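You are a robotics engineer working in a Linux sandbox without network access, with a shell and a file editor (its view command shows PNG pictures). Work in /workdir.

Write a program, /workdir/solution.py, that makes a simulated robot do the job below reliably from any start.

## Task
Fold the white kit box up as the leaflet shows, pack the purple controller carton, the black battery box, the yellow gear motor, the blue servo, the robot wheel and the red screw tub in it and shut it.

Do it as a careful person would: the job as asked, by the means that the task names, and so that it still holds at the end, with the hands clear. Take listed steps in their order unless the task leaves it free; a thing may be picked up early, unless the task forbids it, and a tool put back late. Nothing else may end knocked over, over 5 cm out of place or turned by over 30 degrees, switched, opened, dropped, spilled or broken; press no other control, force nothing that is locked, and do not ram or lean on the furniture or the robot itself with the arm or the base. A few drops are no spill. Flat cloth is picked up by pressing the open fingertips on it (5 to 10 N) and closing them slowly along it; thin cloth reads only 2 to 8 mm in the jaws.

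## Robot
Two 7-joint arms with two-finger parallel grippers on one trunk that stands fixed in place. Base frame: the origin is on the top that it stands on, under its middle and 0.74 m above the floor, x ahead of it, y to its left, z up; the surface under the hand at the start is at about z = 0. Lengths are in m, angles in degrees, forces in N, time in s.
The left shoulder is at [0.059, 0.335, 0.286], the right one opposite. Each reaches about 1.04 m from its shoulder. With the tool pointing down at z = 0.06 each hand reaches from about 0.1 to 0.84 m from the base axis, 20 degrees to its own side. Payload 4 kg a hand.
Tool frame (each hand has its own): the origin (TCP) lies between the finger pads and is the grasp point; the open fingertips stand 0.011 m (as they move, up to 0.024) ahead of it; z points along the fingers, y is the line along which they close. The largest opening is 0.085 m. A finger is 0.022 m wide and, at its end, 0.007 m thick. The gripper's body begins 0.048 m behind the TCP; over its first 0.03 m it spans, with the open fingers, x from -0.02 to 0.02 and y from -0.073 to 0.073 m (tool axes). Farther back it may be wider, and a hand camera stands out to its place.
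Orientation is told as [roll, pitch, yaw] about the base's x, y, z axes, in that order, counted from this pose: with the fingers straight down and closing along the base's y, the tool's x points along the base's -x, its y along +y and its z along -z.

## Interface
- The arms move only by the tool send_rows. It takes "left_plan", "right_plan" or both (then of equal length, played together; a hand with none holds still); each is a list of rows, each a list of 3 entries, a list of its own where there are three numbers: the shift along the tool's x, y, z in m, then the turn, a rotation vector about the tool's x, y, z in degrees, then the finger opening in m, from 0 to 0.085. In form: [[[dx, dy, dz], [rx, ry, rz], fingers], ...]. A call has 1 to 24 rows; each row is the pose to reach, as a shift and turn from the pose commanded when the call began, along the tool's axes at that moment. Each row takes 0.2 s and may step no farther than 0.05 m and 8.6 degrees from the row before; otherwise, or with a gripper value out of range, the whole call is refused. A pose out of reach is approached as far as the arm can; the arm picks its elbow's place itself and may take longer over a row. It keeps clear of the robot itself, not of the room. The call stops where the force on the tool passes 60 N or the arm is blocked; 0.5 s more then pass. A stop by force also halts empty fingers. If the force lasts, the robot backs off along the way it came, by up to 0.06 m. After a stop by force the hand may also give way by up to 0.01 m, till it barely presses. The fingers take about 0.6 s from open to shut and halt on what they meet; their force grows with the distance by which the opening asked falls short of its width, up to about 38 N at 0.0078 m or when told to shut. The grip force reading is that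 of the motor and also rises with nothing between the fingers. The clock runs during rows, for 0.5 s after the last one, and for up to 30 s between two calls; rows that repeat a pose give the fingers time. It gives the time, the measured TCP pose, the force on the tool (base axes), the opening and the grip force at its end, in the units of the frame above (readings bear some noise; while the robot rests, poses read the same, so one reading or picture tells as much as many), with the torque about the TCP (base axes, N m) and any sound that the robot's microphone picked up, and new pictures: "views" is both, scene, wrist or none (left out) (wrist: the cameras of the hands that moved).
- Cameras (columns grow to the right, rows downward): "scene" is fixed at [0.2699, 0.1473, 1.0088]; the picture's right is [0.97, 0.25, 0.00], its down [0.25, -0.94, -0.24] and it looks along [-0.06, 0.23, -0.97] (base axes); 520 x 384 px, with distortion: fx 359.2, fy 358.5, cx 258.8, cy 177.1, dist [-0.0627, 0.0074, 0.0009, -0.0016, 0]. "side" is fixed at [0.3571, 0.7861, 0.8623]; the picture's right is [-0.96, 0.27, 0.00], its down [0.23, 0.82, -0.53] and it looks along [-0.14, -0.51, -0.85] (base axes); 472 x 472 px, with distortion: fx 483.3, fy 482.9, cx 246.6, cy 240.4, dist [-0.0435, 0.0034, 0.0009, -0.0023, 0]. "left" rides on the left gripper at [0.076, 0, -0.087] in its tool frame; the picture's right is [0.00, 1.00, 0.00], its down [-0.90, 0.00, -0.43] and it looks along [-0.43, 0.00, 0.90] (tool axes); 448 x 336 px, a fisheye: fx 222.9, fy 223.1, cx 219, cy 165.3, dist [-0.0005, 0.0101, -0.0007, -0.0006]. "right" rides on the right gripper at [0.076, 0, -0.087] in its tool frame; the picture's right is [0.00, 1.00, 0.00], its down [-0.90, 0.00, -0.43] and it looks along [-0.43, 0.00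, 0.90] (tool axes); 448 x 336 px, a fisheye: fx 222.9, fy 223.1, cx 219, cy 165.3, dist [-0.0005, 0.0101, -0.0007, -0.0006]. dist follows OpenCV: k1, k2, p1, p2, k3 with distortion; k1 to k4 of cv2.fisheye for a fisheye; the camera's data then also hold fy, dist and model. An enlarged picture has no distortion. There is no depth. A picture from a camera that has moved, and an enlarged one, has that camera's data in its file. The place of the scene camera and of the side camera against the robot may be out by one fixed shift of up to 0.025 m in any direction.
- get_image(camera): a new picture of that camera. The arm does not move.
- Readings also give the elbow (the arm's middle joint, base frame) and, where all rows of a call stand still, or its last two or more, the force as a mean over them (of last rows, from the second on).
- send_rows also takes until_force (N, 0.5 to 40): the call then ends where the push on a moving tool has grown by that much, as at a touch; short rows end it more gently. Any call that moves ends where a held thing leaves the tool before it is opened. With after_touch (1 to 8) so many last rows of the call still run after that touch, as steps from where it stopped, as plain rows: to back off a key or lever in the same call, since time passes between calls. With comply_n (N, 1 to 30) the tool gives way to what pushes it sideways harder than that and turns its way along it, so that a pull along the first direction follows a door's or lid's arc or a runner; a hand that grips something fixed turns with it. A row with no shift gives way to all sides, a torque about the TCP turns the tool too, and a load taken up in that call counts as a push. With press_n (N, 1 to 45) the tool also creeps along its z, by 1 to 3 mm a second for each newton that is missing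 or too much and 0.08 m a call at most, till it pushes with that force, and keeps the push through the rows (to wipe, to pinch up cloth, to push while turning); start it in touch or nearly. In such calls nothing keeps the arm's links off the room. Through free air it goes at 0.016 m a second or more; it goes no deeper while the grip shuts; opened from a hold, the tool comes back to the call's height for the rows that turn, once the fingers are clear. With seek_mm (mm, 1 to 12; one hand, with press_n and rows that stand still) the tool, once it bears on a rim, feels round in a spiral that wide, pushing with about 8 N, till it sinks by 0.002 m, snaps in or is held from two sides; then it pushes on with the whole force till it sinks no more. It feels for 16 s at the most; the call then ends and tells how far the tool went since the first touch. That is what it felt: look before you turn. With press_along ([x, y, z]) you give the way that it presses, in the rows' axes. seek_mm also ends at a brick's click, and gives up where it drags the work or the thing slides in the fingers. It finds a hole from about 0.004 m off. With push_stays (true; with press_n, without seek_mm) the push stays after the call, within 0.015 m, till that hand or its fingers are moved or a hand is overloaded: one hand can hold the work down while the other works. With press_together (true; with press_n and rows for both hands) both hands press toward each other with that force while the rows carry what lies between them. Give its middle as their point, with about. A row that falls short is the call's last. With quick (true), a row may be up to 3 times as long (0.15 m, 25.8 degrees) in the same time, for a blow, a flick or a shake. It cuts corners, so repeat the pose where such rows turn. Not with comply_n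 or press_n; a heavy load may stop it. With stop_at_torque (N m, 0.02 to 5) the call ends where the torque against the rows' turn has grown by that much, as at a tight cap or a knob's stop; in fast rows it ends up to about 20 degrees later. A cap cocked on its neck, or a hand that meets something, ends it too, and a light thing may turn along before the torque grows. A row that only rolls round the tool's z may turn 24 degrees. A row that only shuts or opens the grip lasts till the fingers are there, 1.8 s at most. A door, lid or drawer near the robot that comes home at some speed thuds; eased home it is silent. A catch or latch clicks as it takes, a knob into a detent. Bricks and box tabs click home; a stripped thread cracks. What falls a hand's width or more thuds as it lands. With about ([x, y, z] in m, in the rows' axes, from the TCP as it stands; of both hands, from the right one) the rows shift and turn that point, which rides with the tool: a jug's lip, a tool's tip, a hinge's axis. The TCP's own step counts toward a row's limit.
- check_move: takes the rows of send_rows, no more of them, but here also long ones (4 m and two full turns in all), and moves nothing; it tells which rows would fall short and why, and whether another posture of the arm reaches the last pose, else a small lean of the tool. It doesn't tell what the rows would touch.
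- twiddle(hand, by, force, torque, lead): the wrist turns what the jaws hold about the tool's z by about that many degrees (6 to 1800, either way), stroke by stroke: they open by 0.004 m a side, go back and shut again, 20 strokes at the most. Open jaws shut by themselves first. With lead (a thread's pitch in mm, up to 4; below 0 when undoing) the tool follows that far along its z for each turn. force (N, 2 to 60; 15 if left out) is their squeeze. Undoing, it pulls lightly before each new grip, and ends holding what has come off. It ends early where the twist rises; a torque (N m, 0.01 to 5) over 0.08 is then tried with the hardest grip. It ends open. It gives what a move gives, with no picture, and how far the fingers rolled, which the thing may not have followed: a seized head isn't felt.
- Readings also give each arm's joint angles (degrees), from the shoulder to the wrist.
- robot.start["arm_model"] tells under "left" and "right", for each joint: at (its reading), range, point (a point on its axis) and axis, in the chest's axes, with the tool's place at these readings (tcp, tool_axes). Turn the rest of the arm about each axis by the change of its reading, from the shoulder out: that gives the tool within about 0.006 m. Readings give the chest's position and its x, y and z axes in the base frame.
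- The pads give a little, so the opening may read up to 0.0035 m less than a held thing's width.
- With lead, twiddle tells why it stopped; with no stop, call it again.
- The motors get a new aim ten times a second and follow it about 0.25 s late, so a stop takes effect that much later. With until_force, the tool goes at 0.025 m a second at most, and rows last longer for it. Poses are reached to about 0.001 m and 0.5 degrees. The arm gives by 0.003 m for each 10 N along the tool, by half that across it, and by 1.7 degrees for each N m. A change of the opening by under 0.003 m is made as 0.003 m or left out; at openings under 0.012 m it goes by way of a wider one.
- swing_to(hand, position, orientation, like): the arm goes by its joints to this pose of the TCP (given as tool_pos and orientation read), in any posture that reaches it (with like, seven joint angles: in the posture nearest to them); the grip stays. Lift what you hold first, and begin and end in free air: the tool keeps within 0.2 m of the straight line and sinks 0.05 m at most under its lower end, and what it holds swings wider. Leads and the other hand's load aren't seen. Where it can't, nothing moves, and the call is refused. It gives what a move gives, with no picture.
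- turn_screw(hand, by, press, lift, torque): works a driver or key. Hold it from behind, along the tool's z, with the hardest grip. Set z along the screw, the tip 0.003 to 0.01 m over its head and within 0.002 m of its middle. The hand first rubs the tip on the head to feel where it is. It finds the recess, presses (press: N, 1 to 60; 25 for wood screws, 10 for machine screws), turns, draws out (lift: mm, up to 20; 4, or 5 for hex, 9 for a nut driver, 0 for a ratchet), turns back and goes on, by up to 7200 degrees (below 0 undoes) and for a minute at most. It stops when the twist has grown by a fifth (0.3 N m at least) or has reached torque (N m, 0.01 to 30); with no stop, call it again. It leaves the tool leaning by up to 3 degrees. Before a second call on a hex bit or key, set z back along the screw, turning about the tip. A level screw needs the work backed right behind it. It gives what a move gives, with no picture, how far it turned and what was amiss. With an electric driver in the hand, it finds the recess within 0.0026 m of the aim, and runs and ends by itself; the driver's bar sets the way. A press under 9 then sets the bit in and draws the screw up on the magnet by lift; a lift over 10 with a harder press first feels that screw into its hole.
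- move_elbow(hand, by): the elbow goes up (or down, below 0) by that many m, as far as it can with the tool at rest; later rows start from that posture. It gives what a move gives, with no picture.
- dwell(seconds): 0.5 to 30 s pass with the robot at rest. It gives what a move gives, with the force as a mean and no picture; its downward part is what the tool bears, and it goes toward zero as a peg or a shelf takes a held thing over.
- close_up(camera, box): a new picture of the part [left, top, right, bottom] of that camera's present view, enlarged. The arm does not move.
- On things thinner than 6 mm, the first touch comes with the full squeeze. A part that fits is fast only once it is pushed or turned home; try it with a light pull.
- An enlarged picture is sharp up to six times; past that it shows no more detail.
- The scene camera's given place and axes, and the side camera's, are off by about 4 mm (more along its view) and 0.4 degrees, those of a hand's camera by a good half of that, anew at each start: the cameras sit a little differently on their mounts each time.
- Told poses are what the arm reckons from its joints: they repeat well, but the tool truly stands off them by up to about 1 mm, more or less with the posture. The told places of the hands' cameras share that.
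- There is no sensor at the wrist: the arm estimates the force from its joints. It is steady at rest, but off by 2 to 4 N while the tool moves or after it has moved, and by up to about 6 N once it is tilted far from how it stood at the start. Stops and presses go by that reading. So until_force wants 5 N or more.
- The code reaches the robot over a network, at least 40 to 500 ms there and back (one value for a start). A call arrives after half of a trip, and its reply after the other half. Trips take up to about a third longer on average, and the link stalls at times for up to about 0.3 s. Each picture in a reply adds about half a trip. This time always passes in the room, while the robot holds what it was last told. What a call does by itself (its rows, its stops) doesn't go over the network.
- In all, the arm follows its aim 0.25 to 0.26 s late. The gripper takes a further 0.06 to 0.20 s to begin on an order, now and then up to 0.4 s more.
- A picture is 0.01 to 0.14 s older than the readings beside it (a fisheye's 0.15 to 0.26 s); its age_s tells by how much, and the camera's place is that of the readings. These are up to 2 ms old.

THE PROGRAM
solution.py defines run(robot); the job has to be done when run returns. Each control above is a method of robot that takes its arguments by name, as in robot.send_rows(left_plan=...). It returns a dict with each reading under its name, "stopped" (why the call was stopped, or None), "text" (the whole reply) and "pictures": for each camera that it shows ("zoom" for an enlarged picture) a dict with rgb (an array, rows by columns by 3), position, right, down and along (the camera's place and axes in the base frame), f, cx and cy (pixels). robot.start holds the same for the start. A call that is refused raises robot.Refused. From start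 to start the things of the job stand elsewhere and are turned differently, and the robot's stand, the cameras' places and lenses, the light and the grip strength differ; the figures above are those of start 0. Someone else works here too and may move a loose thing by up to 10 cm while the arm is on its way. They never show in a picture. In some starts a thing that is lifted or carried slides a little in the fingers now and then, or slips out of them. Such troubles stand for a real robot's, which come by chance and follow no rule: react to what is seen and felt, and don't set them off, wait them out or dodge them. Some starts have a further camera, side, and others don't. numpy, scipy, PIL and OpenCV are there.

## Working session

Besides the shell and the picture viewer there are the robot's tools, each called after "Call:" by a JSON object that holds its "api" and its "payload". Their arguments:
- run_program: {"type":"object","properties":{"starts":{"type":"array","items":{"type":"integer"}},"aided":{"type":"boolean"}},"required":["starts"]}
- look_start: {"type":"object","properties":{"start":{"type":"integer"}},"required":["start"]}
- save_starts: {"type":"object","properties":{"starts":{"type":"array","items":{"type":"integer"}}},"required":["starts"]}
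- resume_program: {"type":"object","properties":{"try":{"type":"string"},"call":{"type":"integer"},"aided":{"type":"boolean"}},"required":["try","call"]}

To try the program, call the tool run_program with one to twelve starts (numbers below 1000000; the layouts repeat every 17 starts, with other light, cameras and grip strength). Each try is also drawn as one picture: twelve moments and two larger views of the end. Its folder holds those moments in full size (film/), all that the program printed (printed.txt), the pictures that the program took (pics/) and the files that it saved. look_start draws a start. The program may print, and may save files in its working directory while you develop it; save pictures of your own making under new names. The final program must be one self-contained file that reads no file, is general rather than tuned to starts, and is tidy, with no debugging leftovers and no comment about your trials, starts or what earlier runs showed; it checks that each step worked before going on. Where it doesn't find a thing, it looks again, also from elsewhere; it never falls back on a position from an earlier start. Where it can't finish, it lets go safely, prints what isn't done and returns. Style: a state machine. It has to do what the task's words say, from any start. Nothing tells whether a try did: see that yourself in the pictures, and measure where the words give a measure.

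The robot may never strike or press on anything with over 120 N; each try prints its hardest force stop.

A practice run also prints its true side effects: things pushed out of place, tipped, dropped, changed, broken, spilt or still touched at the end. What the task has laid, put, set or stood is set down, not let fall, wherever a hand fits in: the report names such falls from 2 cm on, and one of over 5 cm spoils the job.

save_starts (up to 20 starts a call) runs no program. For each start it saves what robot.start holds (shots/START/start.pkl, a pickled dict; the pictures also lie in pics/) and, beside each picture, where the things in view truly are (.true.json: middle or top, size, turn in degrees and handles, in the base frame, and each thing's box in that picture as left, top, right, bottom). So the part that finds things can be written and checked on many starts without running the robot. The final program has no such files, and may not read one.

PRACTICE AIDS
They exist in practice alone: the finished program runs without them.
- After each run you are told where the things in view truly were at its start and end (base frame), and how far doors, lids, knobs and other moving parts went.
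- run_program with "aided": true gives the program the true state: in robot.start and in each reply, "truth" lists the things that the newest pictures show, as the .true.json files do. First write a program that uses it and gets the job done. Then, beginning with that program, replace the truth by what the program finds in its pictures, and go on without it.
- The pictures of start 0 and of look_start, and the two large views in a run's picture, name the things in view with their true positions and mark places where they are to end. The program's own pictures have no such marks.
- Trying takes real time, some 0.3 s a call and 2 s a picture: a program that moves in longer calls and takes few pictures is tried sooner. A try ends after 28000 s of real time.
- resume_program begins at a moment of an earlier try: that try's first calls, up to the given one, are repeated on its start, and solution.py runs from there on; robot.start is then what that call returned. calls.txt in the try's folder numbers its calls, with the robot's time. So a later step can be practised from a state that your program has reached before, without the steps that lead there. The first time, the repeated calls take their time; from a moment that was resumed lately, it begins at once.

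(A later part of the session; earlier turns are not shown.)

```bash
cd /workdir && cat src/10_geometry.py src/20_planner.py
```

```text
import collections
import copy
import itertools
import re

import cv2
import numpy as np
from scipy import ndimage, optimize
from scipy.spatial.transform import Rotation

# ---------------------------------------------------------------- geometry

X, Y, Z = np.eye(3)
TOOL_DOWN = np.diag([-1.0, 1.0, -1.0])
HANDS = ("left", "right")
OTHER = {"left": "right", "right": "left"}


class Trouble(Exception):
    """A step did not work out."""


def vec(*values):
    return np.array(values, float)


def unit(v):
    return v / np.maximum(np.linalg.norm(v, axis=-1, keepdims=True), 1e-12)


def dot(a, b):
    return np.sum(a * b, -1)


def turn(axis, degrees):
    return Rotation.from_rotvec(unit(np.asarray(axis, float)) * np.radians(degrees)).as_matrix()


def wrap(degrees, period=360.0):
    return (degrees + period / 2) % period - period / 2


def polar(radius, degrees):
    return radius * np.cos(np.radians(degrees)), radius * np.sin(np.radians(degrees))


class Frame:
    """A rigid placement: origin and axes (columns) in the parent's frame."""

    def __init__(self, origin=(0, 0, 0), axes=np.eye(3)):
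        self.origin, self.axes = np.array(origin, float), np.array(axes, float)

    @classmethod
    def on_table(cls, x, y, yaw):
        return cls((x, y, 0), turn(Z, yaw))

    @property
    def yaw(self):
        return np.degrees(np.arctan2(self.axes[1, 0], self.axes[0, 0]))

    def __call__(self, points):
        return np.asarray(points, float) @ self.axes.T + self.origin

    def local(self, points):
        return (np.asarray(points, float) - self.origin) @ self.axes

    def __matmul__(self, other):
        return Frame(self(other.origin), self.axes @ other.axes)

    def moved(self, dx, dy, dyaw=0.0):
        return self @ Frame.on_table(dx, dy, dyaw)


class Block:
    """An obstacle: a box between two corners of a frame."""

    def __init__(self, frame, low, high):
        low, high = np.minimum(low, high), np.maximum(low, high)
        self.frame, self.half = Frame(frame((low + high) / 2), frame.axes), (high - low) / 2

    def distance(self, points):
        d = np.abs(self.frame.local(points)) - self.half
        out = np.maximum(d, 0)
        return np.sqrt(np.einsum("...i,...i", out, out)) + np.minimum(d.max(-1), 0)


class Post:
    """An obstacle: an upright cylinder."""

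    def __init__(self, x, y, radius, foot, top):
        self.x, self.y, self.radius, self.foot, self.top = x, y, radius, foot, top

    def distance(self, points):
        a = np.hypot(points[..., 0] - self.x, points[..., 1] - self.y) - self.radius
        b = np.maximum(points[..., 2] - self.top, self.foot - points[..., 2])
        return np.hypot(np.maximum(a, 0), np.maximum(b, 0)) + np.minimum(np.maximum(a, b), 0)


def clearance(obstacles, points, radii=0.0):
    """The least distance of spheres (last but one axis) from the obstacles."""
    least = np.full(points.shape[:-2], 1.0)
    for obstacle in obstacles:
        least = np.minimum(least, (obstacle.distance(points) - radii).min(-1))
    return least


# ---------------------------------------------------------------- the blank
# Box frame: origin under the middle of the floor, x to the box's right, y towards the lid.

CARD = 0.0016
HALF_X, HALF_Y, HEIGHT = 0.101, 0.0745, 0.054


class Panel:
    """A piece of the blank: its parent, a point of its crease, the way it lies from there, its outline (mm)."""

    def __init__(self, parent, crease, outward, outline):
        self.parent = parent
        self.outline = np.c_[np.array(outline, float) / 1000, np.full(len(outline), CARD / 2)]
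        self.outward = vec(*outward, 0)
        self.crease = vec(crease[0] / 1000, crease[1] / 1000, CARD / 2)
        self.length = ((self.outline - self.crease) @ self.outward).max()
        self.hinge = Frame(self.crease * (1, 1, 0), np.c_[self.outward, np.cross(Z, self.outward), Z])

    def bend(self, degrees):
        axes = turn(np.cross(self.outward, Z), degrees)
        return Frame(self.crease - axes @ self.crease, axes)


def mirrored(half):
    return half + [(-x, y) for x, y in reversed(half)]


def blank_panels():
    panels = {
        "floor": Panel(None, (0, 0), (1, 0), mirrored([(101, -74.8), (101, 74.3)])),
        "front wall": Panel("floor", (0, -74.8), (0, -1), mirrored([(102, -74.8), (102, -127.8)])),
        "wall top": Panel("front wall", (0, -127.8), (0, -1), mirrored([(99, -127.8), (99, -132.6)])),
        "inner wall": Panel("wall top", (0, -132.6), (0, -1), mirrored(
            [(99, -132.6), (96, -184.7), (74, -184.7), (72, -186.7), (41, -186.7), (39, -184.7)])),
        "back wall": Panel("floor", (0, 74.3), (0, 1), mirrored([(101.7, 74.3), (101.7, 127.7)])),
        "lid": Panel("back wall", (0, 127.7), (0, 1), mirrored([(97.3, 127.7), (97.3, 269.7)])),
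        "tuck flap": Panel("lid", (0, 269.7), (0, 1), mirrored([(93.3, 269.7), (81.6, 315)])),
    }
    side = [(101, -72.5), (154.2, -72.5), (154.2, 72.5), (101, 72.5)]
    ear = [(103.4, 72.2), (152.6, 72.2), (152.6, 112.8), (142.8, 132.4), (103.4, 132.4)]
    wing = [(97.3, 134.3), (107.3, 136.8), (116.8, 143.2), (125, 153), (134.2, 167.3), (143.2, 184.8),
            (143.2, 248), (97.3, 266.3)]
    for name, s in (("left", -1), ("right", 1)):
        panels[name + " side"] = Panel("floor", (s * 101, 0), (s, 0), [(s * x, y) for x, y in side])
        for end, e in (("front", -1), ("back", 1)):
            panels[f"{name} {end} ear"] = Panel(name + " side", (s * 128, e * 72.2), (0, e),
                                                [(s * x, e * y) for x, y in ear])
        panels[name + " wing"] = Panel("lid", (s * 97.3, 216.5), (s, 0), [(s * x, y) for x, y in wing])
    return panels


PANELS = blank_panels()


def panel_frames(box, folds):
    """Where each panel is, for the box's frame and its creases' angles."""
    frames = {None: box}
    for name, panel in PANELS.items():
        frames[name] = frames[panel.parent] @ panel.bend(folds.get(name, 0.0))
    return frames


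def standing_blocks(box, folds, but=(), lowest=0.01):
    """The panels that are off the table, as obstacles."""
    frames = panel_frames(box, folds)
    return [Block(frames[name], panel.outline.min(0) - CARD / 2, panel.outline.max(0) + CARD / 2)
            for name, panel in PANELS.items()
            if name not in but and frames[name](panel.outline)[:, 2].max() > lowest]


def dense_outline(outline, step):
    ends = np.roll(outline, -1, 0)
    counts = np.ceil(np.linalg.norm(ends - outline, axis=1) / step).astype(int)
    return np.concatenate([np.linspace(a, b, n, endpoint=False) for a, b, n in zip(outline, ends, counts)])


RIMS = {name: dense_outline(panel.outline, 0.02) for name, panel in PANELS.items()}


def carried_by(name, creases):
    return name is not None and (name in creases or carried_by(PANELS[name].parent, creases))


def rim_points(box, folds, moved_by=("floor",)):
    frames = panel_frames(box, folds)
    return np.concatenate([frames[name](rim) for name, rim in RIMS.items() if carried_by(name, moved_by)])


# ---------------------------------------------------------------- arms and their planning

UPPER_ARM, FOREARM, WRIST_TO_TCP = 0.4208, 0.3143, 0.3095
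ARM_FOOT = {"left": (0.06, 0.33), "right": (0.06, -0.33)}
SHOULDER_Z = 0.286
JOINT_LIMITS = np.radians([175, 126, 175, 145, 175, 117, 175])
FINGER_HALF_WIDTH, FINGER_THICKNESS, WIDEST = 0.011, 0.007, 0.085
FAST, EASY, SLOW, CREEP = 0.04, 0.012, 0.005, 0.003
POLE = [Post(0, 0, 0.047, 0, 0.085), Post(-0.008, 0, 0.02, 0, 1.2),
        Block(Frame(), vec(-0.115, -0.035, 0.07), vec(0.055, 0.03, 0.115))]
ARM_BASE = {hand: [Post(x, y, 0.049, 0, 0.2), Post(x, y, 0.068, 0.2, 0.335)] for hand, (x, y) in ARM_FOOT.items()}
STAND = POLE + ARM_BASE["left"] + ARM_BASE["right"]

# The hand and wrist as spheres in the tool's frame: x, y, z, radius.
HAND_BODY = np.array([
    (0, 0, -0.088, 0.036), (0, 0, -0.12, 0.041), (0, 0, -0.155, 0.042), (0, 0, -0.195, 0.042),
    (0, 0, -0.235, 0.043), (0, 0, -0.272, 0.046), (0, 0, -WRIST_TO_TCP, 0.056), (0.082, 0, -0.095, 0.024),
    (0.062, -0.028, -0.15, 0.023), (0.062, 0.028, -0.15, 0.023), (-0.046, 0, -0.108, 0.024)])
TIPS = 4
UPPER_STEPS, FORE_STEPS = np.linspace(0.25, 1, 6), np.linspace(0.18, 0.84, 5)
LIMB_RADII = np.r_[np.full(5, 0.052), 0.066, np.full(5, 0.048)]
HAND_RADII = np.r_[np.repeat([0.009, 0.011, 0.014, 0.019, 0.017], 2), HAND_BODY[:, 3]]
ARM_RADII = np.r_[HAND_RADII, LIMB_RADII]


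def tip_ahead(width):
    """How far the fingertips stand ahead of the TCP at this opening."""
    sine = (width / 2 - 0.0057) / 0.0575
    return 0.011 + 0.0575 * (np.sqrt(1 - sine * sine) - 0.7654)


def hand_spheres(position, axes, width):
    """Centres of the hand's spheres; the first TIPS of them are the fingertips."""
    width = np.asarray(width, float)
    half, tip, opening = width / 2, tip_ahead(width), width / WIDEST
    finger = [(half + 0.002, tip - 0.009), (half + 0.004, tip - 0.024), (half + 0.013, tip - 0.042),
              (half * 0.6 + 0.024, tip - 0.062), (0.049 + 0.007 * opening, -0.064 - 0.02 * opening)]
    local = np.stack([np.stack([0 * y, s * y, z], -1) for y, z in finger for s in (-1, 1)], -2)
    body = np.broadcast_to(HAND_BODY[:, :3], width.shape + (len(HAND_BODY), 3))
    return np.concatenate([local, body], -2) @ np.swapaxes(axes, -1, -2) + position[..., None, :]


def limb_spheres(shoulder, elbow, wrist):
    upper = shoulder + UPPER_STEPS[:, None] * (elbow - shoulder)[..., None, :]
    fore = elbow[..., None, :] + FORE_STEPS[:, None] * (wrist - elbow)[..., None, :]
    return np.concatenate([upper, fore], -2)


def gap_between(spheres, others, other_radii):
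    """The least distance of each arm posture (spheres) from a cloud of other spheres."""
    a, b = spheres.reshape(-1, 3).astype(np.float32), others.reshape(-1, 3).astype(np.float32)
    squares = (a * a).sum(1)[:, None] + (b * b).sum(1) - 2 * a @ b.T
    reach = np.resize(other_radii, len(b)).astype(np.float32)
    nearest = (np.sqrt(np.maximum(squares, 0)) - reach).min(1)
    return (nearest.reshape(spheres.shape[:-1]) - ARM_RADII).min(-1)


def signed_angle(a, b, axis):
    return np.arctan2(dot(np.cross(a, b), axis), dot(a, b))


class Arm:
    """Kinematics of one arm."""

    def __init__(self, hand, start):
        model, chest = start["arm_model"][hand], np.array(start["chest position"])
        self.hand, self.shoulder = hand, vec(*ARM_FOOT[hand], SHOULDER_Z)
        self.zero, self.points = np.radians(model["at"]), np.array(model["point"]) + chest
        self.pivots, self.tcp = unit(np.array(model["axis"])), np.array(model["tcp"]) + chest
        self.tool = Rotation.from_matrix(np.array(model["tool_axes"]).T).as_matrix()
        twist = -np.sign(self.pivots[0, 2])
        self.signs = vec(twist, 1, twist, 1, twist, 1, twist)

    def forward(self, joints):
        """TCP, tool axes and each joint's point and axis for rows of joint angles."""
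        count = len(joints)
        axes, shift, points, pivots = np.tile(np.eye(3), (count, 1, 1)), np.zeros((count, 3)), [], []
        for point, pivot, angles in zip(self.points, self.pivots, (joints - self.zero).T):
            points.append(axes @ point + shift)
            pivots.append(axes @ pivot)
            axes = axes @ Rotation.from_rotvec(angles[:, None] * pivot).as_matrix()
            shift = points[-1] - axes @ point
        return axes @ self.tcp + shift, axes @ self.tool, np.stack(points, 1), np.stack(pivots, 1)

    def spheres(self, joints, width):
        position, axes, points, _ = self.forward(joints)
        return np.concatenate([hand_spheres(position, axes, np.full(len(joints), width)),
                               limb_spheres(self.shoulder, points[:, 3], points[:, 5])], -2)

    def inverse(self, position, axes, swivel):
        """Near joint angles, the limbs' spheres and the room left in the joints (as a length)."""
        wrist = position - axes[..., 2] * WRIST_TO_TCP
        span = np.linalg.norm(wrist - self.shoulder, axis=-1, keepdims=True)
        line, reach = unit(wrist - self.shoulder), np.clip(span, 0.15, UPPER_ARM + FOREARM - 1e-3)
        side = unit(np.cross(Z, line))
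        out = np.cos(swivel)[..., None] * np.cross(line, side) + np.sin(swivel)[..., None] * side
        along = (UPPER_ARM ** 2 - FOREARM ** 2 + reach ** 2) / (2 * reach)
        elbow = self.shoulder + along * line + np.sqrt(np.maximum(UPPER_ARM ** 2 - along ** 2, 0)) * out
        upper, fore, tool = unit(elbow - self.shoulder), unit(wrist - elbow), axes[..., 2]
        pivot4 = unit(np.cross(upper, fore))
        pivot2, pivot6 = unit(np.cross(Z, upper)), unit(np.cross(fore, tool))
        pivot2 = pivot2 * np.where(dot(pivot2, pivot4) < -0.3, -1, 1)[..., None]
        pivot6 = pivot6 * np.where(dot(pivot6, pivot4) < -0.3, -1, 1)[..., None]
        joints = self.signs * np.stack([
            np.arctan2(pivot2[..., 0], pivot2[..., 1]), signed_angle(Z, upper, pivot2),
            signed_angle(pivot2, pivot4, upper), signed_angle(upper, fore, pivot4),
            signed_angle(pivot4, pivot6, fore), signed_angle(fore, tool, pivot6),
            signed_angle(pivot6, -axes[..., 1], tool)], -1)
        room = ((JOINT_LIMITS - np.abs(joints)) * (0.1, 0.1, 0.1, 0.2, 0.1, 0.15, 0.09)).min(-1)
        room = np.minimum(room, UPPER_ARM + FOREARM - 0.008 - span[..., 0])
        room = np.minimum(room, 0.1 * np.abs(joints[..., 5]))
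        return joints, limb_spheres(self.shoulder, elbow, wrist), room

    def refine(self, joints, position, axes):
        """The joint angles next to these that reach the pose exactly."""
        for _ in range(8):
            tcp, tool, points, pivots = (a[0] for a in self.forward(joints[None]))
            error = np.r_[position - tcp, 0.3 * Rotation.from_matrix(axes @ tool.T).as_rotvec()]
            jacobian = np.r_[np.cross(pivots, tcp - points).T, 0.3 * pivots.T]
            joints = joints + jacobian.T @ np.linalg.solve(jacobian @ jacobian.T + 2e-4 * np.eye(6), error)
        return joints


class Stroke:
    """A way for the fingertips with the tool's axes kept: rows of x, y, z, opening and pace (m a row)."""

    def __init__(self, rows, axes, price=0.0, **note):
        self.rows, self.axes, self.price, self.note = np.array(rows, float), axes, price, note

    def placed(self, frame):
        return Stroke(np.c_[frame(self.rows[:, :3]), self.rows[:, 3:]], frame.axes @ self.axes, self.price, **self.note)

    @property
    def positions(self):
        return self.rows[:, :3] - tip_ahead(self.rows[:, 3:4]) * self.axes[:, 2]

    def poses(self, first=0, last=None):
        return [Pose(p, self.axes, row[3], row[4]) for p, row in zip(self.positions, self.rows)][first:last]

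    def key_rows(self, apart=0.03):
        """The rows that stand for the whole way."""
        marks, keys = self.rows[:, :4], {0, len(self.rows) - 1}
        while True:
            distance = np.linalg.norm(marks[:, None] - marks[sorted(keys)], axis=-1).min(1)
            if distance.max() < apart:
                return sorted(keys)
            keys.add(int(distance.argmax()))


Pose = collections.namedtuple("Pose", "position axes width pace", defaults=[FAST])


class Options:
    """Strokes of one kind in the frame of the work, stacked for trying them all at once."""

    def __init__(self, strokes):
        keys = strokes[0].key_rows()
        self.strokes = strokes
        self.positions = np.array([stroke.positions[keys] for stroke in strokes])
        self.axes = np.array([[stroke.axes] * len(keys) for stroke in strokes])
        self.prices = np.array([stroke.price for stroke in strokes])
        self.spheres = hand_spheres(self.positions, self.axes, [stroke.rows[keys, 3] for stroke in strokes])
        self.room = (self.spheres[..., TIPS + 2:, 2] - HAND_RADII[TIPS + 2:]).min((1, 2)) + 0.012

    def avoiding(self, obstacles, first_sphere=0, allowance=0.016):
        """Take obstacles into account that keep their place in the frame of the work."""
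        gap = clearance(obstacles, self.spheres[..., first_sphere:, :], HAND_RADII[first_sphere:])
        self.room = np.minimum(self.room, gap.min(1) + allowance)
        return self

    def thinned(self, count):
        """A few of the options that differ most from each other."""
        good = np.flatnonzero(self.room > LEAST_ROOM)
        marks = self.spheres[good, -1][:, [0, 16, 17]].reshape(len(good), 9)
        chosen, distance = [], 1.0 - self.prices[good]
        while len(chosen) < min(count, len(good)):
            chosen.append(np.argmax(distance - 4 * self.prices[good]))
            distance = np.minimum(distance, np.linalg.norm(marks - marks[chosen[-1]], axis=1))
        few, index = copy.copy(self), good[chosen]
        few.strokes = [self.strokes[i] for i in index]
        for name in ("positions", "axes", "prices", "spheres", "room"):
            setattr(few, name, getattr(self, name)[index])
        return few

    def carried(self, frames):
        """The options in the base frame, with their last pose taken along through frames and lifted off there."""
        moving = copy.copy(self)
        parts = [(frames[0], slice(None))] + [(frame, slice(-1, None)) for frame in frames[1:]] + [(frames[-1], slice(1))]
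        moving.positions = np.concatenate([frame(self.positions[:, part]) for frame, part in parts], 1)
        moving.axes = np.concatenate([frame.axes @ self.axes[:, part] for frame, part in parts], 1)
        moving.spheres = np.concatenate([frame(self.spheres[:, part]) for frame, part in parts], 1)
        return moving


class Choice:
    """A stroke (in the frame of the work) as one arm can follow it."""

    def __init__(self, hand, stroke, joints, spheres, room, price):
        self.hand, self.stroke, self.joints, self.spheres = hand, stroke, joints, spheres
        self.room, self.price = room, price


ENOUGH_ROOM, LEAST_ROOM = 0.03, 0.008
SWIVELS = np.radians([0, -18, 18, -38, 38])


def merit(room, price):
    return np.minimum(room, ENOUGH_ROOM) - price


class Planner:
    """Chooses hands, leans and elbows that keep clear of the room and of each other."""

    def __init__(self, start):
        self.arms = {hand: Arm(hand, start) for hand in HANDS}
        self.room = []
        self.random = np.random.default_rng(0)

    def survey(self, hand, options, frame, joints_now=None):
        """All that one arm can do of the options: index, joints, spheres, room and price, the best first."""
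        index = np.flatnonzero(options.room > LEAST_ROOM)
        hands = frame(options.spheres[index])
        room = np.minimum(options.room[index], clearance(self.room + STAND, hands, HAND_RADII).min(1, initial=1))
        keep = room > LEAST_ROOM
        count = len(SWIVELS)
        index, hands, room = (np.repeat(a[keep], count, 0) for a in (index, hands, room))
        swivel = np.tile(SWIVELS, len(index) // count)
        joints, limbs, slack = self.arms[hand].inverse(
            frame(options.positions[index]), frame.axes @ options.axes[index], swivel[:, None])
        jumps = np.abs(np.diff(joints, axis=1)).max((1, 2), initial=0)
        room = np.minimum(room, np.minimum(slack.min(1, initial=1), 0.1 * (1.0 - jumps)))
        keep = room > LEAST_ROOM
        index, hands, room, swivel, joints, limbs = (a[keep] for a in (index, hands, room, swivel, joints, limbs))
        room = np.minimum(room, clearance(self.room + POLE + ARM_BASE[OTHER[hand]], limbs, LIMB_RADII).min(1, initial=1))
        price = options.prices[index] + 0.004 * np.abs(swivel)
        if joints_now is not None:
            price = price + 0.002 * np.abs(joints[:, 0] - joints_now[hand]).max(-1, initial=0)
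        order = np.argsort(-merit(room, price))
        order = order[room[order] > LEAST_ROOM]
        return index[order], joints[order], np.concatenate([hands, limbs], -2)[order], room[order], price[order]

    @staticmethod
    def pick(hand, options, survey, i):
        index, joints, spheres, room, price = survey
        return Choice(hand, options.strokes[index[i]], joints[i], spheres[i], room[i], price[i])

    def alone(self, options, frame, joints_now=None, hands=HANDS):
        """The best way for a single hand, or None."""
        surveys = {hand: self.survey(hand, options, frame, joints_now) for hand in hands}
        found = [self.pick(hand, options, s, 0) for hand, s in surveys.items() if len(s[0])]
        return max(found, key=lambda c: merit(c.room, c.price), default=None)

    def together(self, work, hold, frame, joints_now=None, tries=10):
        """The best working and holding hand for a step: (merit, worker, holder), or None."""
        best = None
        for hand in HANDS:
            workers = self.survey(hand, work, frame, joints_now)
            if not len(workers[0]):
                continue
            holders = self.survey(OTHER[hand], hold, frame, joints_now)
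            if not len(holders[0]):
                continue
            holders = tuple(a[self.spread(holders[2][:, -1], 25 * tries, 0.02)] for a in holders)
            for i in self.spread(workers[2][:, -1], tries, 0.07):
                if best and merit(workers[3][i], workers[4][i]) < best[0]:
                    break
                room = np.minimum(np.minimum(holders[3], workers[3][i]),
                                  gap_between(holders[2][:, -1], workers[2][i], ARM_RADII) - 0.008)
                price = holders[4] + workers[4][i]
                merits = np.where(room > LEAST_ROOM, merit(room, price), -1)
                j = np.argmax(merits)
                if merits[j] > (best[0] if best else -1):
                    best = (merits[j], self.pick(hand, work, workers, i), self.pick(OTHER[hand], hold, holders, j))
        return best

    @staticmethod
    def spread(spheres, most, apart):
        """The first postures of a list that differ clearly in fingertip, wrist, camera or elbow."""
        marks = spheres[:, [0, 16, 17, len(HAND_RADII) + 5]] * np.array([1, 1, 0.6, 0.5])[:, None]
        free, chosen = np.ones(len(marks), bool), []
        while free.any() and len(chosen) < most:
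            chosen.append(np.argmax(free))
            free &= np.linalg.norm(marks - marks[chosen[-1]], axis=-1).max(-1) > apart
        return np.array(chosen)

    def gaps(self, hand, joints, width, obstacles, other):
        spheres = self.arms[hand].spheres(joints, width)
        gap = np.minimum(clearance(self.room + POLE + ARM_BASE[OTHER[hand]] + obstacles, spheres, ARM_RADII),
                         gap_between(spheres, other, ARM_RADII) - 0.008)
        gap = np.minimum(gap, clearance(ARM_BASE[hand], spheres[:, :len(HAND_RADII)], HAND_RADII))
        return np.minimum(gap, (spheres[..., 2] - ARM_RADII).min(-1) - 0.02), spheres[:, 0]

    def rests(self, hand, joints_now, obstacles, keep_off=None):
        """Raised postures that are out of the way, the handiest first."""
        now = joints_now[hand]
        joints = np.radians([(j1, j2, 0, j4, 0, min(180 - j2 - j4, 100), 0) for j1 in range(-160, 161, 16)
                             for j2, j4 in ((-15, 100), (5, 85), (20, 70))]) + now * np.eye(7)[6]
        other = self.arms[OTHER[hand]].spheres(joints_now[OTHER[hand]][None], WIDEST)
        other = other if keep_off is None else np.r_[other, keep_off]
        gap = self.gaps(hand, joints, WIDEST, obstacles, other)[0]
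        order = np.argsort(np.abs(joints - now).max(1) - 6 * np.minimum(gap, 0.14))
        return [joints[i] for i in order if gap[i] > 0.04][::2]

    def route(self, hand, start, goal, width, obstacles, other, effort):
        """Postures to swing through from start to goal, or None."""
        arm = self.arms[hand]

        def clear(a, b):
            steps = np.linspace(0, 1, int(np.abs(b - a).max() / 0.05) + 3)[:, None]
            gap, tips = self.gaps(hand, a + steps * (b - a), width, obstacles, other)
            stray = np.linalg.norm(tips - tips[0] - steps * (tips[-1] - tips[0]), axis=1).max()
            sink = min(tips[0, 2], tips[-1, 2]) - tips[:, 2].min()
            return gap.min() > min(0.022, gap[0] - 0.003, gap[-1] - 0.003) and stray < 0.17 and sink < 0.035

        if clear(start, goal):
            return [goal]
        if self.gaps(hand, goal[None], width, [], other)[0] < 0:
            return None
        for count in (60, 200, 400)[:effort]:
            blend = self.random.uniform(-0.1, 1.1, (count, 1)) + self.random.normal(0, 0.25, (count, 7))
            nodes = start + blend * (goal - start) + self.random.normal(0, 0.3 + count / 1500, (count, 7))
            nodes[:, [1, 3]] -= 0.15
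            nodes = nodes[(np.abs(nodes) < JOINT_LIMITS - 0.12).all(1) & (nodes[:, 3] > 0.3)]
            nodes = nodes[(self.gaps(hand, nodes, width, obstacles, other)[0] > 0.04)
                          & (arm.forward(nodes)[0][:, 2] < 0.62)]
            nodes = np.r_[[start, goal], nodes]
            lengths = np.abs(nodes[:, None] - nodes).max(-1) + 0.3
            known = set()
            for _ in range(6 * count):
                chain = shortest_chain(lengths)
                if chain is None:
                    break
                for a, b in zip(chain, chain[1:]):
                    if (a, b) not in known and not clear(nodes[a], nodes[b]):
                        lengths[a, b] = lengths[b, a] = np.inf
                        break
                    known.add((a, b))
                else:
                    return list(nodes[chain[1:]])
        return None


def shortest_chain(lengths):
    """The shortest way from node 0 to node 1, or None."""
    reach, before = lengths[0].copy(), np.zeros(len(lengths), int)
    for _ in range(4):
        through = reach[:, None] + lengths
        better = through.min(0) < reach
        before, reach = np.where(better, through.argmin(0), before), np.minimum(reach, through.min(0))
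    if np.isinf(reach[1]):
        return None
    chain = [1]
    while chain[-1]:
        chain.append(before[chain[-1]])
    return chain[::-1]
```

```bash
cd /workdir && cat src/30_strokes.py src/35_placing.py src/40_motion.py
```

```text
# ---------------------------------------------------------------- strokes, in the box's frame

HOVER = 0.10
EDGE_BITE = 0.005
SIDE_FOLD = 180


def tool_axes(along, x_axis):
    """Tool axes with the fingers pointing along one way and the camera's side as near as may be to another."""
    along = unit(np.asarray(along, float))
    x_axis = unit(x_axis - along * (x_axis @ along))
    return np.c_[x_axis, np.cross(along, x_axis), along]


def corner_drop(axes):
    """How far the lowest corner of the shut fingertips lies under their middle."""
    return FINGER_HALF_WIDTH * abs(axes[2, 0]) + FINGER_THICKNESS * abs(axes[2, 1])


def lean_price(degrees, free=45.0):
    return 0.012 * (degrees / free) ** 2


def leaning_tools(leans, bearings=8, rolls=4):
    """Tool axes that lean from the upright by these angles, to all sides and with several rolls."""
    for lean in leans:
        for bearing in np.arange(bearings if lean else 1) * 360 / bearings:
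            count = rolls if lean else 2 * rolls
            for roll in np.arange(count) * 360 / count:
                yield lean, turn(Z, bearing) @ turn(X, lean) @ turn(Z, roll) @ TOOL_DOWN


def holds(spots, obstacles):
    """Ways to press the card down at one of these spots (x, y, price)."""
    strokes = []
    for lean, axes in leaning_tools((0, 15, 30, 45)):
        for x, y, price in spots:
            touch = vec(x, y, CARD + corner_drop(axes))
            above = touch + unit(Z - axes[:, 2]) * HOVER
            strokes.append(Stroke([(*above, 0, FAST), (*touch, 0, SLOW)], axes, price + lean_price(lean, 80)))
    return Options(strokes).avoiding(obstacles)


def swept_blocks(folds, changes):
    """The standing panels before, during and after a fold."""
    blocks = standing_blocks(Frame(), folds)
    for change in changes:
        moving = [name for name in PANELS if carried_by(name, change)]
        blocks += standing_blocks(Frame(), {**folds, **change}, but=set(PANELS) - set(moving), lowest=0)
    return blocks


def edge_strokes(hinge, way, spots, leans=(0, -12, 12, -24, 24, -35, 35)):
    """The shut fingers' narrow side leads along a way (outward, up, pace) across a crease."""
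    strokes = []
    for (along, price), lean, facing in itertools.product(spots, leans, (1, -1)):
        axes = turn(X, lean) @ tool_axes(-Z, facing * X)
        rows = [(out + FINGER_HALF_WIDTH, along, up + corner_drop(axes), 0, pace) for out, up, pace in way]
        strokes.append(Stroke(rows, axes, price + lean_price(lean), lean=lean, outward=hinge.axes[:, 0]).placed(hinge))
    return Options(strokes)


def peel_way(length, pivot):
    """Bear on a flat panel's edge, take it up along its arc and let it spring back."""
    clear, radius = pivot + length + 0.009, length - EDGE_BITE
    arc = [(pivot + out, up, 0.007) for out, up in (polar(radius, angle) for angle in (8, 16, 30, 45, 60))]
    return [(clear, HOVER, FAST), (clear, 0.01, FAST), (clear, -0.002, SLOW), (pivot + radius, -0.0015, SLOW),
            *arc, (clear, arc[-1][1] - 0.006, EASY), (clear, 0.01, FAST)]


BITE_ROW, PEEL_ROWS = 3, 11


def flatten_strokes(name, folds):
    """Take a flat panel up and lay it over, so that it springs back to nearly upright."""
    panel, furthest = PANELS[name], SIDE_FOLD if "side" in name else 182
    way, radius = peel_way(panel.length, 0), panel.length - 0.014
    way.append((panel.length - 0.002, 0.003, EASY))
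    for angle in np.linspace(30, furthest, 9):
        out, up = polar(radius, angle)
        way.append((out, up + 2 * CARD * max(angle - 90, 0) / 90, 0.007))
    way += [(way[-1][0], 0.06, EASY), (way[-1][0], HOVER, FAST)]
    reach = {"wing": 0.02, "side": 0.03, "flap": 0.055}[name.split()[-1]]
    spots = [(along, 0.05 * abs(along)) for along in np.linspace(-reach, reach, 5)]
    moving = [other for other in PANELS if carried_by(other, [name])]
    flat = {**folds, **{other: 172 if other == name else -85 for other in moving}}
    return edge_strokes(panel.hinge, way, spots).avoiding(standing_blocks(Frame(), flat, but=[name]))


def curl_strokes(folds):
    """Take the inner wall up and push it on till the front wall stands and the inner wall lies over the box."""
    wall, inner = PANELS["front wall"], PANELS["inner wall"]
    way = peel_way(inner.length + 0.002, wall.length + 0.0028)
    way += [(0.105, 0.004, EASY), (0.085, 0.014, SLOW), (0.07, 0.024, SLOW), (0.05, 0.044, SLOW), (0.025, 0.062, SLOW),
            (-0.007, 0.068, SLOW), (-0.028, 0.06, SLOW), (-0.02, 0.125, EASY)]
    spots = [(along, 0.05 * abs(along)) for along in (0, -0.022, 0.022)]
    moving = [other for other in PANELS if carried_by(other, ["front wall"])]
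    return edge_strokes(wall.hinge, way, spots).avoiding(standing_blocks(Frame(), folds, but=moving))


def ear_strokes(side, end, folds):
    """One finger takes an ear round its crease, then the jaws shut it against the side wall."""
    out, ahead = (-X if side == "left" else X), (-Y if end == "front" else Y)
    corner, low = out * (HALF_X - CARD / 2) + ahead * 0.0722, 0.026
    way = [(0.049, -0.006, HOVER, 0.0, FAST), (0.049, -0.006, low, 0.0, FAST), (0.032, 0.015, low, 0.0, EASY),
           (0.005, 0.028, low, 0.014, EASY), (-0.008, 0.033, low, 0.03, EASY), (-0.024, 0.022, low, 0.054, SLOW),
           (-0.036, 0.002, low, 0.054, SLOW), (-0.036, -0.033, low, 0.054, SLOW), (-0.024, -0.033, low, 0.03, SLOW),
           (-0.012, -0.033, low, 0.016, CREEP), (-0.004, -0.033, low, 0.004, CREEP), (-0.004, -0.033, low, 0.004, CREEP),
           (-0.045, -0.033, low, 0.044, SLOW), (-0.045, -0.033, HOVER, 0.044, EASY)]
    strokes = []
    for lean, tilt, facing in itertools.product((0, -15, 15, -30, 30, -42, 42), (0, -10, 10), (1, -1)):
        axes = tool_axes(-Z - ahead * np.tan(np.radians(lean)) - out * np.tan(np.radians(tilt)), facing * ahead)
        back = FINGER_HALF_WIDTH + max(0.0, -0.02 * np.tan(np.radians(lean)))
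        rows = [(*(corner + out * (pad + width / 2) + ahead * (lead + back) + Z * up), width, pace)
                for pad, lead, up, width, pace in way]
        strokes.append(Stroke(rows, axes, lean_price(lean, 60) + lean_price(tilt, 18)))
    moving = [name for name in PANELS if name in (f"{side} side", f"{side} {end} ear")]
    return Options(strokes).avoiding(standing_blocks(Frame(), folds, but=moving))


def lock_strokes(folds):
    """One finger rolls the inner wall over and down, then the jaws shut it against the front wall."""
    way = [(0.075, 0.13, 0.014, FAST), (0.075, 0.075, 0.014, FAST), (0.03, 0.08, 0.03, SLOW), (0.0, 0.08, 0.06, SLOW),
           (-0.025, 0.075, 0.075, SLOW), (-0.038, 0.056, 0.075, SLOW), (-0.038, 0.04, 0.075, SLOW),
           (-0.034, 0.026, 0.05, SLOW), (-0.02, 0.018, 0.026, CREEP), (-0.013, 0.018, 0.014, CREEP),
           (-0.006, 0.023, 0.005, 0.002), (-0.005, 0.024, 0.0, CREEP), (-0.005, 0.017, 0.0, CREEP),
           (-0.016, 0.017, 0.026, CREEP), (-0.016, HOVER, 0.026, EASY)]
    strokes = []
    for along, lean, facing in itertools.product((0, -0.025, 0.025), (0, -12, 12, -24, 24, -35, 35), (1, -1)):
        axes = turn(X, lean) @ tool_axes(-Z, facing * Y)
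        rows = [(pad + width / 2, along, up, width, pace) for pad, up, width, pace in way]
        strokes.append(Stroke(rows, axes, lean_price(lean, 55) + 0.1 * abs(along)).placed(PANELS["front wall"].hinge))
    moving = [other for other in PANELS if carried_by(other, ["front wall"])]
    return Options(strokes).avoiding(standing_blocks(Frame(), folds, but=moving))


def spots_on(name, xs, ys, price=0.0):
    middle = PANELS[name].outline.mean(0)
    return [(x, y, price + 0.02 * np.hypot(x - middle[0], y - middle[1])) for x in xs for y in ys]


FLOOR_SPOTS = spots_on("floor", (-0.075, -0.03, 0.03, 0.075), (-0.05, 0, 0.05))
BACK_SPOTS = spots_on("back wall", (-0.06, 0, 0.06), (0.105,), 0.004)
LID_SPOTS = spots_on("lid", (-0.075, -0.03, 0.03, 0.075), (0.15, 0.2, 0.25))

SIDES = ("left side", "right side")
EARS = ("left front ear", "right front ear", "left back ear", "right back ear")
LID_FLAPS = ("left wing", "right wing", "tuck flap")
STAGES = (SIDES, EARS, ("front wall",), ("inner wall",), LID_FLAPS)


def folded(step):
    """The creases as a fold leaves them."""
    if step == "front wall":
        return {"front wall": 45, "wall top": 28, "inner wall": 10}
    if step == "inner wall":
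        return {"front wall": 90, "wall top": 80, "inner wall": 100}
    if step in SIDES:
        return {step: 86, step[:-4] + "front ear": -38, step[:-4] + "back ear": -38}
    return {step: 90}


class Fold:
    """What a fold asks for: the two hands' options, the room the card sweeps and the table under it."""

    def __init__(self, step, folds):
        self.step, words = step, step.split()
        if step in EARS:
            self.work, spots = ear_strokes(*words[:2], folds), FLOOR_SPOTS + BACK_SPOTS
            changes = [{step: angle} for angle in (-45, 0, 45, 90, 135, 175)]
        elif step == "front wall":
            self.work, spots = curl_strokes(folds), FLOOR_SPOTS
            changes = [{"front wall": angle, "wall top": 50, "inner wall": 20} for angle in (0, 45, 90)]
        elif step == "inner wall":
            self.work, spots = lock_strokes(folds), FLOOR_SPOTS
            changes = [{"front wall": 90, "wall top": angle, "inner wall": angle} for angle in (20, 45, 65, 90)]
        else:
            self.work, spots = flatten_strokes(step, folds), FLOOR_SPOTS if step in SIDES else LID_SPOTS
            changes = [{step: angle} for angle in (20, 55, 90, 135, 172)]
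            if step in SIDES:
                changes += [folded(step), {step: 165, words[0] + " front ear": -80, words[0] + " back ear": -80}]
        self.hold = holds(spots, swept_blocks(folds, changes))
        self.sweep = np.concatenate([rim_points(Frame(), {**folds, **change}, moved_by=change) for change in changes])
        self.rough = self.work.thinned(16), self.hold.thinned(110)


def wall_grips(folds):
    """Ways to take hold of a standing wall."""
    walls = [(name, along) for name in SIDES if folds.get(name, 0) > 60 for along in (0, -0.04, 0.04)]
    walls += [("front wall", along) for along in (0, -0.06, 0.06) if folds.get("inner wall", 0) > 80]
    strokes = []
    for (name, along), lean, facing in itertools.product(walls, (0, -18, 18, -36, 36), (1, -1)):
        out = -0.0024 if name == "front wall" else 0.0
        rows = [(out, along, HOVER, 0.036, FAST), (out, along, 0.026, 0.036, EASY), (out, along, 0.026, 0, SLOW)]
        strokes.append(Stroke(rows, turn(X, lean) @ tool_axes(-Z, facing * Y), lean_price(lean, 70) + 0.05 * abs(along),
                              wall=name).placed(PANELS[name].hinge))
    held = {name for name, _ in walls} | {"inner wall", "wall top"}
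    return Options(strokes).avoiding(standing_blocks(Frame(), folds, but=held)) if strokes else None


# ---------------------------------------------------------------- where the box should lie

GOOD_MERIT, CARD_MARGIN = 0.008, 0.012
FLOOR_CORNERS = PANELS["floor"].outline


def slide_frames(start, goal, step=0.02):
    """The box's frames on its way from start to goal."""
    swing = wrap(goal.yaw - start.yaw)
    count = int(max(np.linalg.norm(goal.origin - start.origin), 0.3 * np.radians(abs(swing))) / step) + 2
    return [Frame.on_table(*(start.origin + share * (goal.origin - start.origin))[:2], start.yaw + share * swing)
            for share in np.linspace(0, 1, count)]


def placed_all(frames, points):
    return np.array([frame(points) for frame in frames])


class Placer:
    """Judges where on the table the box gives the arms room for what comes next."""

    def __init__(self, planner):
        self.planner, self.table, self.folds_ahead, folds = planner, None, {}, {}
        for step in itertools.chain(*STAGES):
            self.folds_ahead[step] = Fold(step, folds)
            folds.update(folded(step))

    def card_room(self, points):
        """How far rows of card points are from things; what lies flat passes under the robot's feet."""
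        raised = points[..., 2].max(0) > 0.006
        room = clearance(self.planner.room, points)
        return np.minimum(room, clearance(STAND, points[:, raised])) if raised.any() else room

    def footing(self, frames, points=FLOOR_CORNERS):
        return -self.table.distance(placed_all(frames, points) * (1, 1, 0)).max(-1)

    def plan(self, fold, box, joints_now=None, rough=False):
        """The hands' parts in a fold where the box lies, or None."""
        if self.card_room(box(fold.sweep)[None])[0] < 0.006 or self.footing([box], fold.sweep[:len(fold.sweep) // 8])[0] < 0.0:
            return None
        if rough:
            return self.planner.together(*fold.rough, box, tries=3)
        return self.planner.together(fold.work, fold.hold, box, joints_now)

    def prospect(self, box, stages):
        """About how many of the coming folds can be made where the box lies, the good ones counting more."""
        total = 0.0
        for stage in stages:
            plans = [self.plan(self.folds_ahead[step], box, rough=True) for step in stage]
            merits = [plan[0] for plan in plans if plan and plan[0] > GOOD_MERIT - 0.006]
            total += sum(0.6 + 20 * m for m in merits)
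            if len(merits) < len(stage):
                break
        return total

    def way_is_free(self, frames, rim):
        room = np.minimum(self.card_room(placed_all(frames, rim)), self.footing(frames))
        return room[-1] > CARD_MARGIN and room.min() > min(CARD_MARGIN, room[0]) - 0.003

    def candidates(self, box, around, rim, reach, swing, count):
        """Places near another that the box can be slid to."""
        random, found = self.planner.random, []
        for _ in range(40):
            tries = [around.moved(*spread) for spread in random.normal(0, 1, (100, 3)) * (reach, reach, swing)]
            fit = np.minimum(self.card_room(placed_all(tries, rim)), self.footing(tries)) > CARD_MARGIN
            found += [goal for goal, ok in zip(tries, fit) if ok and self.way_is_free(slide_frames(box, goal), rim)]
            if len(found) >= count:
                break
        return found[:count]

    def move(self, box, folds, worth, joints_now=None, extra=()):
        """The best place to take the box to and how: (frames, choice), or None."""
        grips, rim = wall_grips(folds), rim_points(Frame(), folds)
        swing = 45 if grips else 0
        grips = grips or holds(FLOOR_SPOTS, [])
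        few, rated = grips.thinned(24), []

        def rate(goals):
            for goal in goals:
                frames = slide_frames(box, goal, 0.06)
                if self.planner.alone(few.carried(frames), Frame()):
                    rated.append((worth(goal) - 0.02 * len(frames), goal))
            rated.sort(key=lambda entry: -entry[0])

        rate(self.candidates(box, box, rim, 0.11, swing, 70))
        for _, goal in rated[:3]:
            rate(self.candidates(box, goal, rim, 0.025, swing / 5, 8))
        for value, goal in rated[:5]:
            choice = self.planner.alone(grips.carried(slide_frames(box, goal, 0.06)), Frame(), joints_now)
            if choice:
                return value, goal, choice
        return None


# ---------------------------------------------------------------- moving the hands

MOST_ROWS, ROW_TURN = 24, 8.0
GIVE_ALONG, GIVE_ACROSS = 0.00036, 0.0005


def between(a, b, share):
    twist = Rotation.from_matrix(a.axes.T @ b.axes).as_rotvec()
    return Pose(a.position + (b.position - a.position) * share, a.axes @ Rotation.from_rotvec(twist * share).as_matrix(),
                a.width + (b.width - a.width) * share, b.pace)


def rows_needed(a, b):
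    twist = np.degrees(Rotation.from_matrix(a.axes.T @ b.axes).magnitude())
    return max(1, int(np.ceil(max(np.linalg.norm(b.position - a.position) / b.pace, twist / ROW_TURN) - 1e-6)))


class Hands:
    """Both arms: what they read, what they were last told, and how they get about."""

    def __init__(self, robot, planner):
        self.robot, self.planner = robot, planner
        self.reading, self.aim, self.sounds = dict(robot.start), {}, []
        for hand in HANDS:
            self.aim[hand] = self.pose(hand)

    def note(self, reply):
        self.reading.update(reply)
        self.sounds += [str(value) for key, value in reply.items() if "sound" in key or "heard" in key]
        return reply

    def pose(self, hand):
        axes = Rotation.from_euler("xyz", self.reading[hand + "_orientation"], degrees=True).as_matrix() @ TOOL_DOWN
        return Pose(np.array(self.reading[hand + "_tool_pos"]), axes, np.clip(self.width(hand), 0, WIDEST))

    def width(self, hand):
        return self.reading[hand + "_width"]

    def force(self, hand):
        return np.array(self.reading[hand + "_wrist_force"])

    def joints(self):
        return {hand: np.radians(self.reading[hand + "_joint angles"]) for hand in HANDS}

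    def spheres(self, hand):
        return self.planner.arms[hand].spheres(self.joints()[hand][None], self.aim[hand].width)

    def settle(self, hand):
        self.aim[hand] = self.pose(hand)._replace(width=self.aim[hand].width)

    def follow(self, ways, may_stop=False, **options):
        """Take the hands through their lists of poses together; True unless the robot stopped on the way."""
        rows, last = [], {hand: self.aim[hand] for hand in ways}
        for goals in zip(*ways.values()):
            goals = dict(zip(ways, goals))
            count = max(rows_needed(last[hand], goal) for hand, goal in goals.items())
            rows += [{hand: between(last[hand], goal, (i + 1) / count) for hand, goal in goals.items()}
                     for i in range(count)]
            last = goals
        while rows:
            batch = rows[:MOST_ROWS]
            plans = {hand + "_plan": [self.row(self.aim[hand], row[hand]) for row in batch] for hand in ways}
            reply = self.note(self.robot.send_rows(**plans, **options))
            self.aim.update(batch[-1])
            stop, short = reply["stopped"] or "", any("out of reach" in key for key in reply)
            if not stop and not short:
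                rows = rows[MOST_ROWS:]
                continue
            for hand in ways:
                self.settle(hand)
            if may_stop and not short:
                return False
            if "left the tool" not in stop:
                raise Trouble(stop or "a pose is out of reach")
            rest = rows[int(re.search(r"row (\d+)", stop).group(1)):] or rows[-1:]
            return self.follow({hand: [row[hand] for row in rest] for hand in ways}, **options)
        return True

    @staticmethod
    def row(origin, pose):
        shift = origin.axes.T @ (pose.position - origin.position)
        twist = Rotation.from_matrix(origin.axes.T @ pose.axes).as_rotvec(degrees=True)
        return [shift.round(5).tolist(), twist.round(3).tolist(), float(np.clip(pose.width, 0, WIDEST))]

    def shift(self, hand, by, pace=FAST, **options):
        aim = self.aim[hand]
        return self.follow({hand: [aim._replace(position=aim.position + by, pace=pace)]}, **options)

    def set_jaws(self, hand, width):
        if abs(width - self.aim[hand].width) > 0.002:
            self.follow({hand: [self.aim[hand]._replace(width=width)]})

    def press(self, hand, touch, force):
        """Come down to a pose that just touches and bear down there."""
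        self.follow({hand: [touch._replace(position=touch.position + 0.008 * Z, pace=FAST)]})
        before, along = self.force(hand)[2], touch.axes[:, 2]
        give = GIVE_ACROSS * Z + (GIVE_ALONG - GIVE_ACROSS) * along * along[2]
        self.follow({hand: [touch._replace(position=touch.position - force * give, pace=SLOW)]})
        missing = force - (self.force(hand)[2] - before)
        if missing > 0.3 * force:
            self.shift(hand, -min(missing, 0.6 * force) * give, CREEP)
        if self.force(hand)[2] - before < 0.5 * force:
            raise Trouble("nothing bears the holding hand")

    def swing(self, hand, postures):
        for joints in postures:
            position, axes = (a[0] for a in self.planner.arms[hand].forward(joints[None])[:2])
            angles = Rotation.from_matrix(axes @ TOOL_DOWN).as_euler("xyz", degrees=True)
            reply = self.note(self.robot.swing_to(hand=hand, position=position.tolist(), orientation=angles.tolist(),
                                                  like=np.degrees(joints).round(2).tolist()))
            self.settle(hand)
            if reply["stopped"]:
                raise Trouble(reply["stopped"])

    def itinerary(self, goals, widths, obstacles, keep_off):
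        """Swings, one arm at a time, that end in the goal postures with an idle arm clear of the work."""
        now, idle = self.joints(), [hand for hand in HANDS if hand not in goals]
        in_the_way = [hand for hand in idle if gap_between(self.spheres(hand), keep_off[OTHER[hand]], ARM_RADII) < 0.03]
        orders = [] if in_the_way else [[(hand, goals[hand]) for hand in order] for order in itertools.permutations(goals)]
        for rank in range(3):
            for hand in in_the_way or HANDS:
                rests = self.planner.rests(hand, now, obstacles, keep_off.get(OTHER[hand]))
                if rank < len(rests):
                    orders.append([(hand, rests[rank])] + [(h, goals[h]) for h in (OTHER[hand], hand) if h in goals])
        for effort in (0, 1, 3):
            for order in orders:
                joints, swings = dict(now), []
                for hand, goal in order:
                    other = self.planner.arms[OTHER[hand]].spheres(joints[OTHER[hand]][None], widths[OTHER[hand]])
                    postures = self.planner.route(hand, joints[hand], goal, widths[hand], obstacles, other, effort)
                    if postures is None:
                        break
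                    joints[hand] = goal
                    swings.append((hand, postures))
                else:
                    return swings
        raise Trouble("no free way for the arms")

    def bring(self, choices, frame, obstacles):
        """Take the hands to where their strokes begin."""
        starts = {choice.hand: choice.stroke.placed(frame).poses()[0] for choice in choices}
        goals = {c.hand: self.planner.arms[c.hand].refine(c.joints[0], *starts[c.hand][:2]) for c in choices}
        widths = {hand: max(self.aim[hand].width, starts.get(hand, self.aim[hand]).width) for hand in HANDS}
        now = self.joints()
        for hand, postures in self.itinerary(goals, widths, obstacles, {c.hand: c.spheres for c in choices}):
            if len(postures) > 1 or np.abs(postures[0] - now[hand]).max() > 0.05:
                self.swing(hand, postures)
                now = self.joints()
        self.follow({hand: [pose._replace(pace=FAST)] for hand, pose in starts.items()})
```

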